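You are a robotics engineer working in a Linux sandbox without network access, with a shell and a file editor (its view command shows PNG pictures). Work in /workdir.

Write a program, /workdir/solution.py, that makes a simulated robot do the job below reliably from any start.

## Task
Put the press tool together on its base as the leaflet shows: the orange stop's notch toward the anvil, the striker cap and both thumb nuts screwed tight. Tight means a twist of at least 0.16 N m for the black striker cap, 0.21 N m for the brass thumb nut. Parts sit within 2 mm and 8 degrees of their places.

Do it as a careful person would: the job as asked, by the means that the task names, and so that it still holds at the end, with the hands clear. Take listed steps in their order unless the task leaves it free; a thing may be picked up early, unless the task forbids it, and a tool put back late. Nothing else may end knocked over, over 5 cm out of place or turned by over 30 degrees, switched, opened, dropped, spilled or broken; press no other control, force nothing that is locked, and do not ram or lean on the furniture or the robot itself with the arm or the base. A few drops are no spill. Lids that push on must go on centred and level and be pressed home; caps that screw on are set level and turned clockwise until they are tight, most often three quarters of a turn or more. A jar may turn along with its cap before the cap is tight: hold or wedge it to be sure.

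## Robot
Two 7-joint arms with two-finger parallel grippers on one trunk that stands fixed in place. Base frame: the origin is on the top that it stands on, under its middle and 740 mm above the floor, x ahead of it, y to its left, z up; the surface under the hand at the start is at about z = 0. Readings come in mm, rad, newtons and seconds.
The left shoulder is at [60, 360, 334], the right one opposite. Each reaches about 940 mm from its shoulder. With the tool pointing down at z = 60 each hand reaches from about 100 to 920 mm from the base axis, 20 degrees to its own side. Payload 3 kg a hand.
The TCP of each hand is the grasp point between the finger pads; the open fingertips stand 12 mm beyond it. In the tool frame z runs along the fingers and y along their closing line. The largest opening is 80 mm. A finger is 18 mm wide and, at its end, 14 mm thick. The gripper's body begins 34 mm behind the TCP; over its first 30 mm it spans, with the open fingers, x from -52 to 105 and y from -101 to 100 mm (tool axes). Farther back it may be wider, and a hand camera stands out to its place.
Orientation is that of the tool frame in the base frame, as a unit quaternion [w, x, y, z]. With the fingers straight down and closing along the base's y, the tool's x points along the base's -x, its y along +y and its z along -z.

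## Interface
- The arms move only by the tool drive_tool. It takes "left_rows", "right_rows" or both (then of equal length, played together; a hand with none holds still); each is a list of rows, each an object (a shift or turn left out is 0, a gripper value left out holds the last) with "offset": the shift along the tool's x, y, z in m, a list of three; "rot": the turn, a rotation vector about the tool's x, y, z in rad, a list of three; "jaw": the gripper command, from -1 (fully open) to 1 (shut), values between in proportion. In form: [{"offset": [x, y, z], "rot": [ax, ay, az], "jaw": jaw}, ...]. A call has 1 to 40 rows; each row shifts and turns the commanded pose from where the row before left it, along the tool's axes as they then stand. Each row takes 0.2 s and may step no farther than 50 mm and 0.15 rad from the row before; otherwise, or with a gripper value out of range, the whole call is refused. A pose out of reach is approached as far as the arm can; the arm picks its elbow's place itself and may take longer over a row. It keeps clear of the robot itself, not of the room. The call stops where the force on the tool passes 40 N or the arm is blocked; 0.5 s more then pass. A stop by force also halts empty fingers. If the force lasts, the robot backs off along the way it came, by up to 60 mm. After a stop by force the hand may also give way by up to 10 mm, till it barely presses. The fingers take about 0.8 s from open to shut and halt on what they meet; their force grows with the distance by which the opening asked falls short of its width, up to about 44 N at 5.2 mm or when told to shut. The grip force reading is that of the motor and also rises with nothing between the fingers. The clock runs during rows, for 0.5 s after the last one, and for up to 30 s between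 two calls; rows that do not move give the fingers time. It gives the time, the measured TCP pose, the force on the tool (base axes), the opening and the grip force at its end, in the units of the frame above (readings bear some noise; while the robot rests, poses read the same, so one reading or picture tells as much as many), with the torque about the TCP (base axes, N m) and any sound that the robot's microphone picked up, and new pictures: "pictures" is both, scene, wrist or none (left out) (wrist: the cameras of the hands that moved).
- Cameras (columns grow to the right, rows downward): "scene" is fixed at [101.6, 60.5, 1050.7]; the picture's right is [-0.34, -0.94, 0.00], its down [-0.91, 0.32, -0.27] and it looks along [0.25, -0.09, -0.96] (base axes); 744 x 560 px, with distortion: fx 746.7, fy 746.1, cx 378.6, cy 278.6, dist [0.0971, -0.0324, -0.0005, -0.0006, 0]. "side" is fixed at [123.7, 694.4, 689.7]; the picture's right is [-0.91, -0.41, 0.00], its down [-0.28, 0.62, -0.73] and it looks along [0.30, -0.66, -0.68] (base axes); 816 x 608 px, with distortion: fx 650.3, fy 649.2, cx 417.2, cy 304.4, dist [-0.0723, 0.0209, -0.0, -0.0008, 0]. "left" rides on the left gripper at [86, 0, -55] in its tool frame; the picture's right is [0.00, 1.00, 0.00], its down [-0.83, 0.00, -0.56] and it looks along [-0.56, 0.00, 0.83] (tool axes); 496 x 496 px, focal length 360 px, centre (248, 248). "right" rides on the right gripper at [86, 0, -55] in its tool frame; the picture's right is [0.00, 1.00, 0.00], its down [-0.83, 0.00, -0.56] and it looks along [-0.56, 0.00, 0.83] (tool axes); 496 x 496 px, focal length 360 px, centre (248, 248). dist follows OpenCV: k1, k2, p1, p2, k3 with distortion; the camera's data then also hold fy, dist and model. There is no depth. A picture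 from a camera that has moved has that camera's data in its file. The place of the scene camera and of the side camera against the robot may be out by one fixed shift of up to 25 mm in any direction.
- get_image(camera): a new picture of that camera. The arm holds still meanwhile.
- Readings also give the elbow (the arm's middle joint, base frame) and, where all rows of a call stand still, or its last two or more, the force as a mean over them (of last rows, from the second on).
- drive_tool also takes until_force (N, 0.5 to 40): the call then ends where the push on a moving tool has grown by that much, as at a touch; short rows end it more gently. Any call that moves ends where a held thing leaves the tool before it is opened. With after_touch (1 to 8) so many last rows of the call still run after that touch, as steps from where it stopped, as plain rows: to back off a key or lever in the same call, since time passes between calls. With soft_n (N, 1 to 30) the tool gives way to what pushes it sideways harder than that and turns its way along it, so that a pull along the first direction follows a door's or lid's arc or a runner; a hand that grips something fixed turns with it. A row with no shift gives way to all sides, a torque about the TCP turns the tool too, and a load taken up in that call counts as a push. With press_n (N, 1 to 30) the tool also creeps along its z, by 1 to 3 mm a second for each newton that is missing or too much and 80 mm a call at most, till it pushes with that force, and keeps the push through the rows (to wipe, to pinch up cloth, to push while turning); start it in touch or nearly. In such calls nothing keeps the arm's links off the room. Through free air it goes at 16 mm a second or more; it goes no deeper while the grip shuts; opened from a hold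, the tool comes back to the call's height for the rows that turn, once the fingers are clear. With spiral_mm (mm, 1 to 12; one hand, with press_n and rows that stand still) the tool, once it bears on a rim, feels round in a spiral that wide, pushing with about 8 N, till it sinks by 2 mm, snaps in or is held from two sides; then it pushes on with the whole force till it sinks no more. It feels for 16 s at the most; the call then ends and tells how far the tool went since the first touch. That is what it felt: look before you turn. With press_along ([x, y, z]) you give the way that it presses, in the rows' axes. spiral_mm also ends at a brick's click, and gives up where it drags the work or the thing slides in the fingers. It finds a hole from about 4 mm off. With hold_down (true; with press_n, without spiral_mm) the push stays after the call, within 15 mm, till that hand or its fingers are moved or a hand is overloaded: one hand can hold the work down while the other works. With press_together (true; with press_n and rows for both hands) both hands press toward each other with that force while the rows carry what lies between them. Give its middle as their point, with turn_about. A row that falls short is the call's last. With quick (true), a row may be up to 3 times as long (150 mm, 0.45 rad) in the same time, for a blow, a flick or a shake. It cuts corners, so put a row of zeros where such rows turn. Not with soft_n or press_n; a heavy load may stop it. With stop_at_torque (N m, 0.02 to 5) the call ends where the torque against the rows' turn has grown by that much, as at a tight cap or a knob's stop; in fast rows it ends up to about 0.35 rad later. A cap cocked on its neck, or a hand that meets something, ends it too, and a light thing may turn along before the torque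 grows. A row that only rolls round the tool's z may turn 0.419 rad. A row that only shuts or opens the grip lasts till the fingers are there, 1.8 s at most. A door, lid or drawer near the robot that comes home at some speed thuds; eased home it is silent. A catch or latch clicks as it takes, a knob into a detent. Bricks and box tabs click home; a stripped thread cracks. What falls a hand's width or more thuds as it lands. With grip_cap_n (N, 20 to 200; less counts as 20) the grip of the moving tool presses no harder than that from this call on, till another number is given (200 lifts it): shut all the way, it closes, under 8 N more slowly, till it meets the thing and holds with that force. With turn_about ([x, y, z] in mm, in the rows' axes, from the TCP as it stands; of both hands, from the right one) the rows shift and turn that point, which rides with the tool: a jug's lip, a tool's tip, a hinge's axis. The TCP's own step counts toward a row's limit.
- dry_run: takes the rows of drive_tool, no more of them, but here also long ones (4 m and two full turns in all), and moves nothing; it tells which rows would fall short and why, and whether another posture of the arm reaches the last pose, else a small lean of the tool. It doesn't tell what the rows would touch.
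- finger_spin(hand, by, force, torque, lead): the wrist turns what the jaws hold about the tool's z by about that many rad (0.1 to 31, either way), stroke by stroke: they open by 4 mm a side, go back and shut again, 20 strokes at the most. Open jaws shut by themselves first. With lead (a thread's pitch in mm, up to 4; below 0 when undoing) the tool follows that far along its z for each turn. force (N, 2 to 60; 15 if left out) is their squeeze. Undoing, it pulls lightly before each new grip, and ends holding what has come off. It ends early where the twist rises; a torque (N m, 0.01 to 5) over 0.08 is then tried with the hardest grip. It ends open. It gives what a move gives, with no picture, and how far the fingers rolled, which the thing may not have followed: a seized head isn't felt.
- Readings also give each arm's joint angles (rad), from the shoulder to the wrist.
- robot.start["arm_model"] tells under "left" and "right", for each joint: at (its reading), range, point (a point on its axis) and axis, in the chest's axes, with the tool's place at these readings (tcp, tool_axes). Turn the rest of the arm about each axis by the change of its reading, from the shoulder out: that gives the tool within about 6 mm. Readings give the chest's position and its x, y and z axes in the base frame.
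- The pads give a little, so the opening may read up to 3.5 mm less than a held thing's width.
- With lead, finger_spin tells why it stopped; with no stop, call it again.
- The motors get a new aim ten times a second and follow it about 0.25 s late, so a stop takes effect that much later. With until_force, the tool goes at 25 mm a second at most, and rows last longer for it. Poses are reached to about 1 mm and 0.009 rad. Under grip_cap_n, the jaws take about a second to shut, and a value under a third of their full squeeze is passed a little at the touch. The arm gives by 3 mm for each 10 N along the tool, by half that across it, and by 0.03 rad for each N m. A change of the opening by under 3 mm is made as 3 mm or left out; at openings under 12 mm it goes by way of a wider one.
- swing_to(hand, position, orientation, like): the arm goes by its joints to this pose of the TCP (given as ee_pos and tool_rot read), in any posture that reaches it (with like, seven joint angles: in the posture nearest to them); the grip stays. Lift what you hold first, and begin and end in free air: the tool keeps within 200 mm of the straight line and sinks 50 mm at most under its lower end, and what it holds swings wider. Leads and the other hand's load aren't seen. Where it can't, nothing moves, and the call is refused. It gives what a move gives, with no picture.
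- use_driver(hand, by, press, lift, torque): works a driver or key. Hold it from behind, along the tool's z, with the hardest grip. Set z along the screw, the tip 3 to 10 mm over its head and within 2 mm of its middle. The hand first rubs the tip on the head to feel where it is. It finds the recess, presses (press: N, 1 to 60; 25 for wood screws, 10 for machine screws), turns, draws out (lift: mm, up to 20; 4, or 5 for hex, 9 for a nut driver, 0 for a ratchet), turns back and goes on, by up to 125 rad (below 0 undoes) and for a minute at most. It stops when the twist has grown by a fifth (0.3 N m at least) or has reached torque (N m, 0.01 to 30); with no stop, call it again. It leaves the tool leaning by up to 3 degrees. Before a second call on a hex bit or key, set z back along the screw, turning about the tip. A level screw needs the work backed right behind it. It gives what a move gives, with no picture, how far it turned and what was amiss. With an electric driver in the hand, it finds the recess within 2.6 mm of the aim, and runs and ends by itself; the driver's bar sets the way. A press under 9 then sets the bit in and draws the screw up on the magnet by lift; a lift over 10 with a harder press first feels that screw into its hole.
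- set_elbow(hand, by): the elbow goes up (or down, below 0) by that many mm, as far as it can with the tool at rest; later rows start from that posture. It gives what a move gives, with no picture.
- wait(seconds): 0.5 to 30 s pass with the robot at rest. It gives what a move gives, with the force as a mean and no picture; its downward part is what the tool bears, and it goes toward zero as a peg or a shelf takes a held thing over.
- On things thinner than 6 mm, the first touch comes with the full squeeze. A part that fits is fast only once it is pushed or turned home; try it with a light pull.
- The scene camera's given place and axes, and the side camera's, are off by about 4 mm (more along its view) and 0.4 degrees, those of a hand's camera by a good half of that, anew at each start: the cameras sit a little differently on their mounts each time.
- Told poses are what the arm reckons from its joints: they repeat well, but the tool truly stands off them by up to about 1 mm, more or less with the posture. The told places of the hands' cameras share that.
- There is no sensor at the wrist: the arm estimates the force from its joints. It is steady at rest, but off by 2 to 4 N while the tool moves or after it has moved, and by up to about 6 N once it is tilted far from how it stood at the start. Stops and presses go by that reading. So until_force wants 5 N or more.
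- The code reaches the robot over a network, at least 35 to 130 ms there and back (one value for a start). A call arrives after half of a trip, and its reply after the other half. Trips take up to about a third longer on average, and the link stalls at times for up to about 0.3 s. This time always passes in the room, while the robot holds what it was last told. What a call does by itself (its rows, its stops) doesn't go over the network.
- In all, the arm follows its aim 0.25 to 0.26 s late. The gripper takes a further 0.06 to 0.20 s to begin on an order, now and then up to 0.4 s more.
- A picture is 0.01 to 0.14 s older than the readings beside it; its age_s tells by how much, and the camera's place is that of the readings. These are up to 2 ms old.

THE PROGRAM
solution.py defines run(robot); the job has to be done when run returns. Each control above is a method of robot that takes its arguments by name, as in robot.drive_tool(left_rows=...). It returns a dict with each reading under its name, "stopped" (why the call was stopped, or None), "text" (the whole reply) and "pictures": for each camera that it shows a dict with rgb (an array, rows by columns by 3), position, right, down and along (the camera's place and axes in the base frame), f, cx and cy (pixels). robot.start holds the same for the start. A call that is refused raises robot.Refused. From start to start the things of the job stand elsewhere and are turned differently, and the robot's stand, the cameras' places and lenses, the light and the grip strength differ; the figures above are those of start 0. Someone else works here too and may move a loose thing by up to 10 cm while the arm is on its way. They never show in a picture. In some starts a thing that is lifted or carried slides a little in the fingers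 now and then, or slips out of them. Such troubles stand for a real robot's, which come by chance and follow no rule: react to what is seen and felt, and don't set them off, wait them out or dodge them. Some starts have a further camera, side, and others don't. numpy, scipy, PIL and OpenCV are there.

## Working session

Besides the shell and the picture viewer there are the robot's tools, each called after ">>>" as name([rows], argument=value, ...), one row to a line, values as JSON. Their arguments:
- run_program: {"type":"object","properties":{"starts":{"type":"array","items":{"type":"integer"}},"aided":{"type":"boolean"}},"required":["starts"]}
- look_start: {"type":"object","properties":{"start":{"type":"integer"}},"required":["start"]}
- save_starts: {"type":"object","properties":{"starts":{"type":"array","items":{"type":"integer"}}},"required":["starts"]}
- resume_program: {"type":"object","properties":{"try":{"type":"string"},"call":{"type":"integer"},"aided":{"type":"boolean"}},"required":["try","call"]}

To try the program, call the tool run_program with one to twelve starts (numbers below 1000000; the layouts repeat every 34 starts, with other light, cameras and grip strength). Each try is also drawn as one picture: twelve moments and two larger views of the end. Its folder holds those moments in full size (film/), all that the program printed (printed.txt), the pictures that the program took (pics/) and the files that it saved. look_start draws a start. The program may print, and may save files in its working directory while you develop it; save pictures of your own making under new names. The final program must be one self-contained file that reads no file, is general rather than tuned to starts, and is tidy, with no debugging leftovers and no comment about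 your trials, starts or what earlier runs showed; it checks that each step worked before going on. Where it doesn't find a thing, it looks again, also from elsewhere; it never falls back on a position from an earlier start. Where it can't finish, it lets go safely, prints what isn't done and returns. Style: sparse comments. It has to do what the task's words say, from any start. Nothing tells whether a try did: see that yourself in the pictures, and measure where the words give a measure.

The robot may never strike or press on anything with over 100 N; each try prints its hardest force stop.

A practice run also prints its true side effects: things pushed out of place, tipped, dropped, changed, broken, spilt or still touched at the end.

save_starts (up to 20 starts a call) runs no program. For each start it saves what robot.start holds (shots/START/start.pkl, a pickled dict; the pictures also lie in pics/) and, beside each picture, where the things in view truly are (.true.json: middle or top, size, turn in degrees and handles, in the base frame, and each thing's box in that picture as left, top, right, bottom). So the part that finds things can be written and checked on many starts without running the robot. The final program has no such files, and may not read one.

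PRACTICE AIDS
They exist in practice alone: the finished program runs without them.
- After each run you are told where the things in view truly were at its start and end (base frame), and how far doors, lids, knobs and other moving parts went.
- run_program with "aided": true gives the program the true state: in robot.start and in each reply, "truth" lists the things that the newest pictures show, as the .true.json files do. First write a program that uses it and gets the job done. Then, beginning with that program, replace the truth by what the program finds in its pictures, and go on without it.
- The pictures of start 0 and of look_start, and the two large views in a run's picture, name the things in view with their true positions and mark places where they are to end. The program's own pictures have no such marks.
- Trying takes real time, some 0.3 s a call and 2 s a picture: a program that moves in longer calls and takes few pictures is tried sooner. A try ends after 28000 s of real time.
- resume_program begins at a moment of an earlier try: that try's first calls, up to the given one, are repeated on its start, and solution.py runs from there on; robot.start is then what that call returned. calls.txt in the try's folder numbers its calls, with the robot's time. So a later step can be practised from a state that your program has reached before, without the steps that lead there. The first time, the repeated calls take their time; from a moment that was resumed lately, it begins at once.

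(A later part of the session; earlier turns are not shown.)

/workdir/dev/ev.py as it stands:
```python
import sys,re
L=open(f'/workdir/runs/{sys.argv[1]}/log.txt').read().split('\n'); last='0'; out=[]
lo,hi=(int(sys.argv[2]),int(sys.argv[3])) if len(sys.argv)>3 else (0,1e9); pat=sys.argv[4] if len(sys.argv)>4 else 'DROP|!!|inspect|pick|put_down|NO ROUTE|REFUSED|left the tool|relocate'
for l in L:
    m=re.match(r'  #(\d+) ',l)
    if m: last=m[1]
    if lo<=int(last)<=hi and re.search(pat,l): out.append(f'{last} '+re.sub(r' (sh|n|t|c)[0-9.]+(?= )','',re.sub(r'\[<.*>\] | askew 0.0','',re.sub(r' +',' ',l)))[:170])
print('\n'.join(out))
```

```bash
cd /workdir; sed -i "s/out.append(f'{last} '+re.sub(r' +',' ',l)\[:190\])/out.append(f'{last} '+re.sub(r' (sh|n|t|c)[0-9.]+(?= )','',re.sub(r'\\\\[<.*>\\\\] | askew 0.0','',re.sub(r' +',' ',l)))[:170])/" dev/ev.py; python3 dev/ev.py 024_start77 30 1300 'DROP|!!|inspect|> pick|put_down|NO ROUTE|left the tool|relocate|twist_b' | cut -c1-170
```

```text
32 < inspect <stripper [282.9 253.9 18. ] tilt 0 s0.46 err [-0.1 -1.1 0. ] true tilt 0> kept 1.8s
32 > pick <anvil [214.4 45.4 11. ] tilt 0 s0.79 err [-1.6 0.4 0. ] true tilt 0> leg(right 0.4 gap 52) grip(30 0.0 lie 0) leg(right 1.7 gap 38)
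47 DROP anvil [ 475.1 -410. 68.4]
47 !! dropped on purpose; trying again
63 < inspect <anvil [ 477.4 -412.2 14.7] tilt 90 s0.40 err [-0.6 -0.2 -0.3] true tilt 90> kept 2.4s
63 > pick <anvil [ 477.4 -412.2 14.7] tilt 90 s0.40 err [-0.6 -0.2 -0.3] true tilt 90> leg(right 0.7 gap 52) grip(30 1.8 lie 1) leg(right 3.1 gap 38)
86 > pick <dowel [ 277.2 -195.3 23. ] tilt 0 s0.82 err [-1.8 0.7 0. ] true tilt 0> leg(left 1.4 gap 30) grip(8 0.0 lie 0) leg(left 1.5 gap 16)
109 > pick <dowel [ 278.5 -234.5 23. ] tilt 0 s0.74 err [-1.5 1.5 0. ] true tilt 0> leg(left 1.6 gap 30) grip(8 0.0 lie 0) leg(left 1.2 gap 16)
131 > pick <stop [129.2 94.6 6. ] tilt 0 s0.83 err [-1.8 0.6 0. ] true tilt 0> leg(right 0.8 gap 80.0) grip(72 0.0 lie 0) leg(right 1.7 gap 80)
151 DROP stop [ 475.8 -409.9 93.6]
151 !! dropped on purpose; trying again
156 !! the right arm was stopped on its way: stopped (right hand): the arm was blocked (forearm on something outside); the commanded pose is now the measured one; trying 
160 !! the right arm was stopped on its way: stopped (right hand): the arm was blocked (forearm on something outside); the commanded pose is now the measured one; trying 
177 < inspect <stop [ 427. -410.8 6. ] tilt 0 s0.96 err [0. 0.2 0. ] true tilt 0> kept 6.7s
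177 > pick <stop [ 427. -410.8 6. ] tilt 0 s0.96 err [0. 0.2 0. ] true tilt 0> leg(right 0.8 gap 80.0) grip(72 0.0 lie 0) leg(right 1.6 gap 80)
196 > pick <collar [205.3 -18.2 13. ] tilt 0 s0.73 err [-1.7 0.8 0. ] true tilt 0> leg(right 0.6 gap 48) grip(26 0.0 lie 0) leg(right 1.0 gap 34)
211 DROP collar [ 475. -410.3 71.2]
211 !! dropped on purpose; trying again
228 < inspect <collar [ 433.2 -417.2 13. ] tilt 0 s0.72 err [-0.8 -0.2 0. ] true tilt 0> kept 3.4s
228 > pick <collar [ 458.2 -141.4 13. ] tilt 0 s0.59 err [-0.8 -0.4 0. ] true tilt 0> leg(right 0.5 gap 48) grip(26 0.0 lie 0) leg(right 1.2 gap 34)
250 > pick <collar [ 433.2 -417.2 13. ] tilt 0 s0.72 err [-0.8 -0.2 0. ] true tilt 0> leg(right 0.3 gap 48) grip(26 0.0 lie 0) leg(right 1.0 gap 34)
262 DROP collar [ 475. -410.2 70.4]
262 !! dropped on purpose; trying again
279 < inspect <collar [ 368.1 -476.2 12.7] tilt 90 s0.41 err [-0.9 -0.2 0.7] true tilt 90> kept 2.7s
279 > pick <collar [ 368.1 -476.2 12.7] tilt 90 s0.41 err [-0.9 -0.2 0.7] true tilt 90> leg(right 2.4 gap 47) grip(25 1.8 lie 1) leg(right 1.1 gap 33)
306 > pick <stripper [282.9 253.9 18. ] tilt 0 s0.46 err [-0.1 -1.1 0. ] true tilt 0> leg(right 1.0 gap 58) grip(36 0.1 lie 0) leg(right 1.0 gap 44)
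327 > pick <spring [ 346.7 -252.2 16. ] tilt 0 s0.82 err [-1.3 0.8 0. ] true tilt 0> leg(left 0.6 gap 48) grip(26 0.0 lie 0) leg(left 1.0 gap 34)
338  #338 drive l [ 346.8 -253.1 92.1] F [-2. -0.5 -0.3] Tz -0.04 gap 0.0 20.6 the held thing left the tool; the commanded pose is now the 
338 !! the spring is not in the fingers; trying again
353 < inspect <spring [ 348.7 -256. 16. ] tilt 0 s0.84 err [-0.3 -0. 0. ] true tilt 0> kept 4.0s
353 > pick <spring [ 348.7 -256. 16. ] tilt 0 s0.84 err [-0.3 -0. 0. ] true tilt 0> leg(left 0.5 gap 48) grip(26 0.0 lie 0) leg(left 0.9 gap 34)
373 DROP spring [200.5 90. 76.8]
373 !! dropped on purpose; trying again
385 < inspect <spring [278.3 91.9 12.6] tilt 90 s0.38 err [-0.7 -1.1 0.6] true tilt 90> kept 3.3s
385 > pick <spring [278.3 91.9 12.6] tilt 90 s0.38 err [-0.7 -1.1 0.6] true tilt 90> leg(right 2.0 gap 47) grip(25 1.7 lie 1) leg(right 1.1 gap 33)
407 > pick <spring [ 284.9 -368.2 16. ] tilt 0 s0.71 err [-1.1 0.8 0. ] true tilt 0> leg(right 2.6 gap 48) grip(26 0.0 lie 0) leg(right 1.1 gap 34)
424 DROP spring [ 475.6 -410. 76.7]
424 !! dropped on purpose; trying again
435 < inspect <spring [ 531.4 -353.4 12.6] tilt 90 s0.43 err [-1.6 0.6 0.6] true tilt 90> kept 2.0s
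435 > pick <spring [ 531.4 -353.4 12.6] tilt 90 s0.43 err [-1.6 0.6 0.6] true tilt 90> leg(right 1.2 gap 47) grip(25 1.7 lie 1) leg(right 1.3 gap 33)
458 > pick <plate [442.1 224.5 22.4] tilt 18 s0.61 err [ 4.1 1.5 -1.6] true tilt 0> leg(left 1.8 gap 55) grip(46 0.0 lie 0) leg(left 0.6 gap 54)
462 > pick <plate [437.3 221.7 22.9] tilt 2 s0.61 err [-0.7 -1.3 -1.1] true tilt 0> leg(left 1.1 gap 68) grip(46 1.7 lie 0) leg(left 0.4 gap 54)
480 > pick <punch [ 112.2 -177.9 33.5] tilt 0 s0.75 err [-0.8 1.1 -0.5] true tilt 0> leg(left 0.8 gap 42) grip(20 1.4 lie 0) leg(left 1.5 gap 28)
495 DROP punch [200.3 90.5 116.7]
495 !! dropped on purpose; trying again
506 < inspect <punch [266.1 -18.5 8.4] tilt 86 s0.69 err [-0.9 0.5 -0.6] true tilt 86> kept 7.5s
506 > pick <punch [266.1 -18.5 8.4] tilt 86 s0.69 err [-0.9 0.5 -0.6] true tilt 86> leg(right 2.3 gap 42) grip(20 1.7 lie 1) leg(right 2.1 gap 28)
518 < inspect <punch [ 75.8 -639.3 8.4] tilt 86 s0.38 err [-191.2 -620.3 -0.6] true tilt 86> [] kept 0.1s
520 < NO ROUTE [-1.13, -0.66, 0.66, 2.9, 0.14, 0.93, 1.92] [-2.52, -0.32, -0.03, 2.87, 0.02, 0.89, -3.08] [[292.0, -545.0, 222.0], [-173.0, -524.0, 162.0]] arm [40. 33.6]
521 < NO ROUTE [-0.0, -0.35, 0.0, 1.75, -0.0, 1.5, -0.0] [-2.5, 1.41, 1.33, 0.97, -1.03, 1.32, -1.09] [[528.0, 360.0, 626.0], [-173.0, -395.0, 162.0]] arm [40. 29.2] hand
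521 < NO ROUTE [-0.0, -0.35, 0.0, 1.75, -0.0, 1.5, -0.0] [-2.61, 0.97, 0.96, 1.58, -0.73, 0.8, -0.46] [[528.0, 360.0, 626.0], [-126.0, -348.0, 162.0]] arm [40. 34.2] hand
521 < NO ROUTE [-0.01, -0.35, 0.0, 1.75, 0.0, 1.5, -0.0] [-2.65, -0.38, -0.18, 2.93, 0.04, 0.87, -2.84] [[529.0, -361.0, 626.0], [-190.0, -459.0, 162.0]] arm [40. 40.] ha
521 < NO ROUTE [-0.0, -0.35, 0.0, 1.75, -0.0, 1.5, -0.0] [-2.61, 0.97, 0.96, 1.58, -0.73, 0.8, -0.46] [[528.0, 360.0, 626.0], [-126.0, -348.0, 162.0]] arm [40. 34.2] hand
521 < NO ROUTE [-0.01, -0.35, 0.0, 1.75, 0.0, 1.5, -0.0] [-2.65, -0.38, -0.18, 2.93, 0.04, 0.87, -2.84] [[529.0, -361.0, 626.0], [-190.0, -459.0, 162.0]] arm [40. 40.] ha
521 < inspect <punch [ -61.7 -459.5 8.4] tilt 86 s0.68 err [-328.7 -440.5 -0.6] true tilt 86> [] kept 9.0s
521 !! no hand can take the punch; trying again
522 < NO ROUTE [-0.01, -0.35, 0.0, 1.75, 0.0, 1.5, 0.0] [-2.39, -0.3, -0.39, 2.78, 0.0, 0.92, -2.75] [[528.0, -361.0, 626.0], [-226.0, -493.0, 179.0]] arm [40. 40.] hand 
522 < NO ROUTE [-0.0, -0.35, 0.0, 1.75, -0.0, 1.5, -0.0] [-2.6, 0.96, 0.94, 1.52, -0.67, 0.84, -0.52] [[529.0, 360.0, 625.0], [-146.0, -354.0, 179.0]] arm [40. 36.2] hand
522 < NO ROUTE [-0.01, -0.35, 0.0, 1.75, 0.0, 1.5, 0.0] [-2.61, -0.23, -0.2, 2.59, 0.06, 1.06, -2.84] [[528.0, -361.0, 626.0], [-280.0, -493.0, 222.0]] arm [40. 40.] hand
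522 < NO ROUTE [-0.0, -0.35, 0.0, 1.75, -0.0, 1.5, -0.0] [0.36, -0.82, -2.12, 1.68, -0.59, 0.84, -0.58] [[529.0, 360.0, 625.0], [-173.0, -307.0, 222.0]] arm [40. 40.] han
522 < NO ROUTE [-0.01, -0.35, 0.0, 1.75, 0.0, 1.5, 0.0] [-2.57, -0.49, -0.6, 2.77, -0.12, 1.05, -2.48] [[528.0, -361.0, 626.0], [-252.0, -386.0, 222.0]] arm [40. 40.] han
522 < NO ROUTE [-0.0, -0.35, 0.0, 1.75, -0.0, 1.5, -0.0] [0.36, -0.82, -2.12, 1.68, -0.59, 0.84, -0.58] [[529.0, 360.0, 625.0], [-173.0, -307.0, 222.0]] arm [40. 40.] han
522 !! no hand can take the punch; trying again
533 < inspect <punch [265.6 -20.3 8.4] tilt 86 s0.52 err [-1.4 -1.3 -0.6] true tilt 86> kept 7.4s
533 > pick <punch [265.6 -20.3 8.4] tilt 86 s0.52 err [-1.4 -1.3 -0.6] true tilt 86> leg(right 2.6 gap 42) grip(20 2.3 lie 1) leg(right 2.1 gap 28)
554 > pick <cap [465.2 -31.9 16. ] tilt 0 s0.75 err [-1.8 -0.9 0. ] true tilt 0> leg(right 1.2 gap 60) grip(38 0.0 lie 0) leg(right 0.6 gap 46)
571 DROP cap [ 474.8 -409.4 61.8]
571 !! dropped on purpose; trying again
587 < inspect <cap [ 495.8 -455.1 18.7] tilt 90 s0.47 err [ 1.8 -2.1 2.7] true tilt 128> kept 2.6s
587 > pick <cap [ 495.8 -455.1 18.7] tilt 90 s0.47 err [ 1.8 -2.1 2.7] true tilt 128> leg(right 0.8 gap 59) grip(37 1.7 lie 1) leg(right 1.4 gap 45)
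590 > pick <cap [ 497.3 -452.9 18.7] tilt 90 s0.47 err [3.3 0.1 2.7] true tilt 128> leg(right 0.4 gap 59) grip(37 1.7 lie 1) leg(right 1.6 gap 45)
601 < inspect <cap [ 493.1 -458.8 18.7] tilt 90 s0.39 err [-0.9 -5.8 2.7] true tilt 128> kept 2.6s
601 > pick <cap [ 493.1 -458.8 18.7] tilt 90 s0.39 err [-0.9 -5.8 2.7] true tilt 128> leg(right 0.9 gap 59) grip(37 1.7 lie 1) leg(right 1.5 gap 45)
616 < inspect <cap [ 493.7 -459. 18.7] tilt 90 s0.41 err [-0.3 -6. 2.7] true tilt 128> kept 2.8s
616 > pick <cap [ 493.7 -459. 18.7] tilt 90 s0.41 err [-0.3 -6. 2.7] true tilt 128> leg(right 0.9 gap 59) grip(37 1.7 lie 1) leg(right 1.5 gap 45)
631 < inspect <cap [ 491.1 -456.4 16. ] tilt 0 s0.38 err [-2.9 -3.4 0. ] true tilt 128> kept 2.8s
631 > pick <cap [ 491.1 -456.4 16. ] tilt 0 s0.38 err [-2.9 -3.4 0. ] true tilt 128> leg(right 0.3 gap 60) grip(38 0.0 lie 0) leg(right 0.7 gap 46)
646 < inspect <cap [ 495.9 -456.3 16. ] tilt 0 s0.51 err [ 1.9 -3.3 0. ] true tilt 128> kept 2.7s
646 > pick <cap [ 495.9 -456.3 16. ] tilt 0 s0.51 err [ 1.9 -3.3 0. ] true tilt 128> leg(right 0.2 gap 60) grip(38 0.0 lie 0) leg(right 0.6 gap 46)
661 < inspect <cap [ 488.2 -449.9 18.7] tilt 90 s0.36 err [-5.8 3.1 2.7] true tilt 128> kept 2.5s
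661 > pick <cap [ 488.2 -449.9 18.7] tilt 90 s0.36 err [-5.8 3.1 2.7] true tilt 128> leg(right 0.9 gap 59) grip(37 1.7 lie 1) leg(right 1.4 gap 45)
672 < inspect <cap [ 491.4 -456.6 16. ] tilt 0 s0.50 err [-2.6 -3.6 0. ] true tilt 128> kept 2.6s
672 > pick <cap [ 491.4 -456.6 16. ] tilt 0 s0.50 err [-2.6 -3.6 0. ] true tilt 128> leg(right 0.2 gap 60) grip(38 0.0 lie 0) leg(right 0.6 gap 46)
687 < inspect <cap [ 489.9 -453.8 18.7] tilt 90 s0.38 err [-4.1 -0.8 2.7] true tilt 128> kept 2.9s
687 > pick <cap [ 489.9 -453.8 18.7] tilt 90 s0.38 err [-4.1 -0.8 2.7] true tilt 128> leg(right 0.9 gap 59) grip(37 1.7 lie 1) leg(right 1.4 gap 45)
690 > pick <cap [ 490.3 -444.1 18.7] tilt 90 s0.38 err [-3.7 8.9 2.7] true tilt 128> leg(right 0.6 gap 59) grip(37 1.7 lie 1) leg(right 1.5 gap 45)
700  #700 drive r [ 487.9 -435.4 59.4] F [-1.6 0. -1.1] Tz 0.03 gap 0.0 19.9 the held thing left the tool; the commanded pose is now the 
700 !! the cap is not in the fingers; trying again
711 < inspect <cap [ 544. -442.6 18.7] tilt 90 s0.63 err [5. 8.4 2.7] true tilt 128> kept 2.6s
711 > pick <cap [ 544. -442.6 18.7] tilt 90 s0.63 err [5. 8.4 2.7] true tilt 128> leg(right 0.7 gap 59) grip(37 1.7 lie 1) leg(right 1.4 gap 45)
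714 > pick <cap [ 543.4 -443.1 18.7] tilt 90 s0.63 err [4.4 7.9 2.7] true tilt 128> leg(right 0.6 gap 59) grip(37 1.7 lie 1) leg(right 1.4 gap 45)
737 !! the cap did not go in; trying again
746 !! the cap did not go in; trying again
747 > put_down right
761 < inspect <cap [202.1 56.8 0. ]> kept 4.5s
761 > pick <cap [202.1 56.8 0. ]> leg(left 1.7 gap 60) grip(38 0.0 lie 0) leg(left 0.7 gap 46)
766 > pick <cap [209. 58. 0.]> leg(left 1.3 gap 60) grip(38 0.0 lie 0) leg(left 0.5 gap 46)
782 < inspect <cap [204.3 54.7 18.7] tilt 90 s0.50 err [-0.7 -0.3 2.7] true tilt 128> kept 3.7s
782 > pick <cap [204.3 54.7 18.7] tilt 90 s0.50 err [-0.7 -0.3 2.7] true tilt 128> leg(left 1.5 gap 59) grip(37 1.7 lie 1) leg(left 0.9 gap 45)
857 < twist_borne -> 0.00 0.1s
883 < twist_borne -> 0.54 0.0s
886 > pick <nut [ 431.9 -244.9 8. ] tilt 0 s0.71 err [-1.1 1.1 0. ] true tilt 0> leg(right 0.4 gap 54) grip(32 0.0 lie 0) leg(right 0.6 gap 40)
901 DROP nut [ 450.3 -385.2 63. ]
901 !! dropped on purpose; trying again
919 < inspect <nut [ 357.8 -367.1 8. ] tilt 0 s0.81 err [-1.2 -1.1 0. ] true tilt 0> kept 2.7s
919 > pick <nut [ 213.3 -320.1 8. ] tilt 0 s0.72 err [-0.7 0.9 0. ] true tilt 0> leg(left 1.3 gap 54) grip(32 1.4 lie 0) leg(left 0.8 gap 40)
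1020 < twist_borne -> 0.53 0.0s
1023 > pick <nut [ 357.8 -367.1 8. ] tilt 0 s0.81 err [-1.2 -1.1 0. ] true tilt 0> leg(left 1.1 gap 54) grip(32 0.0 lie 0) leg(left 0.5 gap 40)
1049 DROP nut [199.9 115. 98.5]
1049 !! dropped on purpose; trying again
1055 < NO ROUTE [1.13, -0.5, 0.05, 2.72, 0.03, 0.92, -0.42] [1.72, 0.17, 0.05, 2.24, -0.01, 0.73, 1.78] [[200.0, -24.0, 276.0], [-49.0, 170.0, 193.0]] arm [40. 2.2] hand 
1094 < inspect <nut [ 26.8 174.7 8. ] tilt 180 s0.85 err [-0.2 -0.3 0. ] true tilt 180> kept 8.1s
1094 > pick <nut [ 26.8 174.7 8. ] tilt 180 s0.85 err [-0.2 -0.3 0. ] true tilt 180> leg(left 4.1 gap 54) grip(32 1.7 lie 2) leg(left 1.5 gap 46)
1110 > put_down left
1133 < inspect <nut [194.8 53.1 15.7] lie 1> kept 4.6s
1133 > pick <nut [194.8 53.1 15.7] lie 1> leg(right 1.7 gap 53) grip(31 1.7 lie 1) leg(right 1.1 gap 39)
1155  #1155 drive r [352.1 -35.6 157.9] F [ 0.7 2. -1.2] Tz 0.24 gap 0.0 18.8 the held thing left the tool; the commanded pose is now the 
1155 !! the nut did not go in; trying again
1244 < twist_borne -> 0.00 0.1s
1263 < twist_borne -> 0.55 0.1s
1267 !! The press tool is together.
```

```bash
cd /workdir && wc -l src/* dev/*.py && cat src/00_head.py src/10_shapes.py
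```

```text
   112 src/00_head.py
   199 src/10_shapes.py
   102 src/20_arm.py
   234 src/25_plan.py
   187 src/30_picture.py
   157 src/40_hand.py
   114 src/45_rig.py
   343 src/50_find.py
   205 src/60_carry.py
   511 src/70_job.py
    31 dev/base0.py
    33 dev/blind.py
     9 dev/build.py
    18 dev/crops.py
    19 dev/drop.py
    14 dev/dry.py
     9 dev/ed.py
     8 dev/ev.py
    12 dev/exp.py
   108 dev/exp1.py
    25 dev/exp2.py
    35 dev/exp3.py
     8 dev/exp4.py
    11 dev/exp5.py
    99 dev/fake.py
    26 dev/farm.py
    20 dev/feas.py
   118 dev/log.py
     9 dev/m.py
    20 dev/map.py
    15 dev/mont.py
    30 dev/oracle.py
    30 dev/rect.py
    16 dev/rep.py
    12 dev/sheet.py
  2164 dev/sol.py
    30 dev/swingtest.py
    22 dev/tfall.py
    24 dev/tload.py
    16 dev/top.py
    16 dev/tplate.py
    20 dev/truth.py
   103 dev/tw.py
  5294 total
"""Puts the press tool together on its base, in the leaflet's order.

Lengths are in mm and angles in rad, in the robot's base frame unless a name says otherwise.
"""
import collections
import contextlib
import copy
import functools
import heapq
import itertools

import cv2
import numpy as np
from scipy import fft
from scipy.spatial.transform import Rotation

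UP = np.array([0.0, 0.0, 1.0])
TOOL_DOWN = np.diag([-1.0, 1.0, -1.0])


class Trouble(Exception):
    """A step that did not work out."""


class Hopeless(Exception):
    """A step that is not worth another try."""


def vec(*values):
    return np.array(values, float)


def unit(v):
    return v / np.maximum(np.linalg.norm(v, axis=-1, keepdims=True), 1e-9)


def wrap(angle, period=2 * np.pi):
    return (angle + period / 2) % period - period / 2


def axis_turn(angle, i, j):
    angle = np.asarray(angle, float)
    rot = np.zeros(angle.shape + (3, 3))
    rot[..., 3 - i - j, 3 - i - j] = 1
    rot[..., i, i] = rot[..., j, j] = np.cos(angle)
    rot[..., j, i] = np.sin(angle)
    rot[..., i, j] = -rot[..., j, i]
    return rot


def rot_x(angle):
    return axis_turn(angle, 1, 2)


def rot_y(angle):
    return axis_turn(angle, 2, 0)


def rot_z(angle):
    return axis_turn(angle, 0, 1)


def from_rotvec(v):
    return Rotation.from_rotvec(v).as_matrix()


def to_rotvec(rot):
    return Rotation.from_matrix(rot).as_rotvec()


def apply(rot, v):
    return (rot @ np.asarray(v, float)[..., None])[..., 0]


class Pose:
    """A place and a turn; `a @ b` chains poses and `a(points)` carries points out of a's frame."""

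    def __init__(self, pos=(0, 0, 0), rot=None):
        self.pos = np.array(pos, float)
        self.rot = np.eye(3) if rot is None else np.array(rot, float)

    def __matmul__(self, other):
        return Pose(self(other.pos), self.rot @ other.rot)

    def __call__(self, points):
        return np.asarray(points, float) @ self.rot.T + self.pos

    def inverse(self):
        return Pose(-self.rot.T @ self.pos, self.rot.T)

    def moved(self, shift):
        return Pose(self.pos + shift, self.rot)

    def toward(self, other, share):
        turn = from_rotvec(share * to_rotvec(self.rot.T @ other.rot))
        return Pose(self.pos + share * (other.pos - self.pos), self.rot @ turn)

    def apart(self, other):
        """Distance and angle to another pose."""
        return np.linalg.norm(other.pos - self.pos), np.linalg.norm(to_rotvec(self.rot.T @ other.rot))

    @property
    def yaw(self):
        return np.arctan2(self.rot[1, 0], self.rot[0, 0])

    @property
    def tilt(self):
        return np.arccos(np.clip(self.rot[2, 2], -1, 1))


def flat_pose(x, y, z=0.0, yaw=0.0):
    return Pose((x, y, z), rot_z(yaw))


# ---------------------------------------------------------------- shapes

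class Solid:
    """An upright prism whose outline is a rectangle with round corners, or a circle."""

    def __init__(self, half_x, half_y, corner, z0, z1, x=0.0, y=0.0, bevel=0.5):
        self.centre = vec(x, y, (z0 + z1) / 2)
        self.half = vec(half_x, half_y, (z1 - z0) / 2)
        self.corner, self.bevel, self.z0, self.z1 = corner, bevel, z0, z1
        self.round = corner == half_x == half_y

    def distance(self, points):
        d = np.abs(points - self.centre) - self.half
        dx, dy, dz = d[..., 0] + self.corner, d[..., 1] + self.corner, d[..., 2]
        side = np.hypot(np.maximum(dx, 0), np.maximum(dy, 0)) + np.minimum(np.maximum(dx, dy), 0) - self.corner
        return np.hypot(np.maximum(side, 0), np.maximum(dz, 0)) + np.minimum(np.maximum(side, dz), 0)

    def hides(self, points, eye, grow):
        """Which points lie in or behind the solid, grown by a margin, as seen from the eye."""
        start, ray = points - self.centre, eye - points + 1e-9
        half = self.half + grow - (0 if self.round else 0.3 * self.corner * vec(1, 1, 0))
        a, b = (-half - start) / ray, (half - start) / ray
        enter = functools.reduce(np.maximum, np.minimum(a, b).T, 0)
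        leave = functools.reduce(np.minimum, np.maximum(a, b).T, 1)
        hidden = enter < leave
        if self.round:
            nearest = -(start[:, :2] * ray[:, :2]).sum(1) / (ray[:, :2] ** 2).sum(1)
            at = start + np.clip(nearest, enter, np.maximum(enter, leave))[:, None] * ray
            hidden &= np.hypot(at[:, 0], at[:, 1]) < half[0]
        return hidden

    @functools.lru_cache(maxsize=256)
    def outline(self, step):
        """Points round the outline at z = 0, with their outward normals."""
        core = self.half[:2] - self.corner
        points, normals = [], []
        for k, signs in enumerate(((1, 1), (-1, 1), (-1, -1), (1, -1))):
            count = max(int(self.corner * np.pi / 2 / step + 0.5), 5 if self.round else 1)
            angle = (k + (np.arange(count) + 0.5) / count) * np.pi / 2
            arc = np.c_[np.cos(angle), np.sin(angle)]
            count = int(2 * core[k % 2] / step)
            out = rot_z((k + 1) * np.pi / 2)[:2, 0]
            run = np.outer((np.arange(count) + 0.5) / max(count, 1) * 2 * core[k % 2], (-out[1], out[0]))
            points += [core * signs + self.corner * arc, core * signs + self.corner * out + run]
            normals += [arc, np.tile(out, (count, 1))]
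        points, normals = np.concatenate(points) + self.centre[:2], np.concatenate(normals)
        return np.c_[points, np.zeros(len(points))], np.c_[normals, np.zeros(len(points))]

    def silhouette(self, eye, step):
        """Points and tangents of the outer contour as seen from the eye."""
        ring, out = self.outline(step)
        facing = ((eye - ring) * out).sum(1)
        points, tangents = [], []
        for z, up in ((self.z1, 1), (self.z0, -1)):
            height = (eye[2] - z) * up
            on = facing * height < 0
            normal = unit(abs(height) * out[on] + np.abs(facing[on, None]) * up * UP)
            points.append(ring[on] + z * UP + self.bevel * (normal - out[on] - up * UP))
            tangents.append(np.cross(UP, out[on]))
        away = np.hypot(*(eye - self.centre)[:2])
        if self.round and away > self.corner:
            bearing = np.arctan2(*(eye - self.centre)[1::-1])
            view = max(away / np.linalg.norm(eye - self.centre), 0.2)
            heights = np.arange(self.z0 + 1.5, self.z1 - 1, step / view)
            for side in (1, -1):
                foot = self.centre * (1, 1, 0) + self.corner * rot_z(bearing + side * np.arccos(self.corner / away))[:, 0]
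                points.append(foot + np.outer(heights, UP))
                tangents.append(np.tile(UP, (len(heights), 1)))
        return np.concatenate(points), np.concatenate(tangents)


def drum(radius, z0, z1, x=0.0, y=0.0, bevel=0.5):
    return Solid(radius, radius, radius, z0, z1, x, y, bevel)


def rim(solid, step=2.0):
    ring, out = solid.outline(step)
    return ring + solid.z1 * UP, np.cross(UP, out)


def circle(radius, z, x=0.0, y=0.0):
    return rim(drum(radius, z, z, x, y))


def stroke(*corners, step=2.0):
    points, tangents = [], []
    for a, b in zip(np.array(corners[:-1], float), np.array(corners[1:], float)):
        count = max(int(np.linalg.norm(b - a) / step), 2)
        points.append(a + np.outer((np.arange(count) + 0.5) / count, b - a))
        tangents.append(np.tile(unit(b - a), (count, 1)))
    return np.concatenate(points), np.concatenate(tangents)


class Shape:
    """Solids, and marks on them such as the rims of holes. The origin is the middle of the foot."""

    def __init__(self, solids, marks=(), step=2.0, cut=None):
        self.solids, self.marks, self.step, self.cut = solids, marks, step, cut
        self.height = max((s.z1 for s in solids), default=0)
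        self.radius = max((np.hypot(*s.centre[:2]) + np.hypot(*(s.half[:2] - s.corner)) + s.corner
                           for s in solids), default=0)
        self.round = all(s.round and not s.centre[:2].any() for s in solids)

    def distance(self, points):
        return np.min([s.distance(points) for s in self.solids], axis=0)

    def corners(self):
        return np.concatenate([s.outline(8.0)[0] + z * UP for s in self.solids for z in (s.z0, s.z1)])

    def hides(self, points, eye, grow):
        hidden = np.zeros(len(points), bool)
        for s in self.solids:
            hidden |= s.hides(points, eye, grow)
        return hidden

    def edges(self, eye):
        """Points and tangents of the edges that the eye sees."""
        parts = [s.silhouette(eye, self.step) for s in self.solids] + list(self.marks)
        points, tangents = (np.concatenate(column) for column in zip(*parts))
        shown = ~self.hides(points, eye, -0.9)
        if self.cut:
            shown &= self.cut.distance(points) > 0
        return points[shown], tangents[shown]


POST_X, POST_TOP, BASE_TOP = 60.0, 122.0, 24.0
DOWEL_X, DOWEL_Y = 24.0, 36.0
BLOCK_HOLES, RACK_TOP = (-46.0, -6.0, 34.0), 14.0

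SHAPES = {
    "base": Shape(
        [Solid(85, 52, 6.3, 0, BASE_TOP, bevel=1.2)]
        + [drum(r, z0, z1, s * POST_X) for s in (1, -1) for r, z0, z1 in ((8, BASE_TOP, 101), (4.9, 101, POST_TOP - 0.5))],
        [stroke((-25, -36, BASE_TOP), (25, -36, BASE_TOP), (0, -48, BASE_TOP), (-25, -36, BASE_TOP)),
         rim(Solid(84.6, 51.6, 6, 0, BASE_TOP - 0.4), 4.0), circle(16.5, BASE_TOP)]
        + [circle(5.4, BASE_TOP, s * DOWEL_X, DOWEL_Y) for s in (1, -1)], step=3.0, cut=Solid(90, 60, 0, -1, 10)),
    "anvil": Shape([drum(14.9, 0, 22, bevel=0.8)], [circle(10, 22)]),
    "dowel": Shape([drum(3.95, 0, 34, bevel=1.0)], [circle(3.6, 34)], step=1.2),
    "stop": Shape([Solid(35.9, 10.8, 0.5, 0, 12, bevel=0.2)],
                  [stroke((-11.5, -10.3, z), (0, -1.5, z), (11.5, -10.3, z)) for z in (0, 12)]
                  + [circle(5.1, z, s * DOWEL_X, 2) for s in (1, -1) for z in (0, 12)], cut=Solid(12, 0.7, 0, -1, 13, y=-11.1)),
    "collar": Shape([drum(12.9, 0, 26, bevel=0.8)], [circle(9.1, z) for z in (0, 26)]),
    "stripper": Shape([Solid(78, 18, 7, 0, 8)], [circle(7.6, 8)] + [circle(9.5, 8, s * POST_X) for s in (1, -1)], step=3.0),
    "spring": Shape([drum(12.8, 0.6, 32, bevel=0.1)], [circle(8.6, z) for z in (0.6, 32)]),
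    "plate": Shape([Solid(80, 22.9, 7.6, 0, 14), drum(13.8, 14, 20, bevel=1.2)],
                   [circle(11.3, 20)] + [circle(9.4, 14, s * POST_X) for s in (1, -1)], step=3.0),
    "punch": Shape([drum(5.9, 0, 52.5), drum(9.9, 52.5, 67)], [circle(9.6, 67)], step=1.5),
    "cap": Shape([drum(18.9, 0, 20, bevel=1.3), drum(9, 20, 32, bevel=1.0)], [circle(14.3, 0)]),
    "nut": Shape([drum(15.9, 5, 16), drum(9, 0, 5)], [circle(5.5, z) for z in (0, 16)]),
    "block": Shape([Solid(70, 23, 3.3, 0, 20)], [circle(6, 20, x) for x in BLOCK_HOLES], step=3.0),
    "rack": Shape([Solid(6, 105, 0.5, 0, 14, x=s * 30) for s in (1, -1)]
                  + [Solid(24, 6, 0.5, 0, 8, y=s * 90) for s in (1, -1)], step=4.0),
    "leaflet": Shape([Solid(210, 148.5, 0.5, -4, 0, y=148.5)], step=8.0),
}
LEAFLET_LEAN = np.radians(62)

# The ways in which a part may lie: upright first, then as it may be left after slipping from the fingers.
ON_SIDE, ON_HEAD = rot_y(np.pi / 2), rot_y(np.pi)
FALLS = {"dowel": [ON_SIDE], "collar": [ON_SIDE], "spring": [ON_SIDE], "punch": [rot_y(np.pi / 2 - 0.076), ON_HEAD],
         "anvil": [ON_SIDE, ON_HEAD], "nut": [ON_SIDE, ON_HEAD], "cap": [ON_SIDE, ON_HEAD],
         "stop": [ON_SIDE @ rot_z(np.pi / 2), ON_SIDE @ rot_z(-np.pi / 2)]}
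LIES = {kind: [np.eye(3)] + FALLS.get(kind, []) for kind in SHAPES}


def resting(kind, rot):
    """The pose in which a part, turned so, touches the table with its middle over the origin."""
    shape = SHAPES[kind]
    return Pose(np.r_[-shape.height / 2 * rot[:2, 2], -(shape.corners @ rot[2]).min()], rot)


class Thing:
    """A shape somewhere in the room; `doubt` is the margin that the arms keep to it."""

    def __init__(self, kind, pose, doubt=2.0, shape=None):
        self.kind, self.pose, self.doubt = kind, pose, doubt
        self.shape = shape or SHAPES[kind]

    @property
    def middle(self):
        return self.pose(self.shape.height / 2 * UP)

    @property
    def lie(self):
        return int(np.argmax([rot[2] @ self.pose.rot[2] for rot in LIES[self.kind]]))

    @property
    def slant(self):
        """How far it is tilted out of its lie."""
        return np.arccos(min(LIES[self.kind][self.lie][2] @ self.pose.rot[2], 1))

    def distance(self, points):
        return self.shape.distance(self.pose.inverse()(points)) - self.doubt

    def hides(self, points, eye, grow=1.0):
        inverse = self.pose.inverse()
        return self.shape.hides(inverse(points), inverse(eye), grow)
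```

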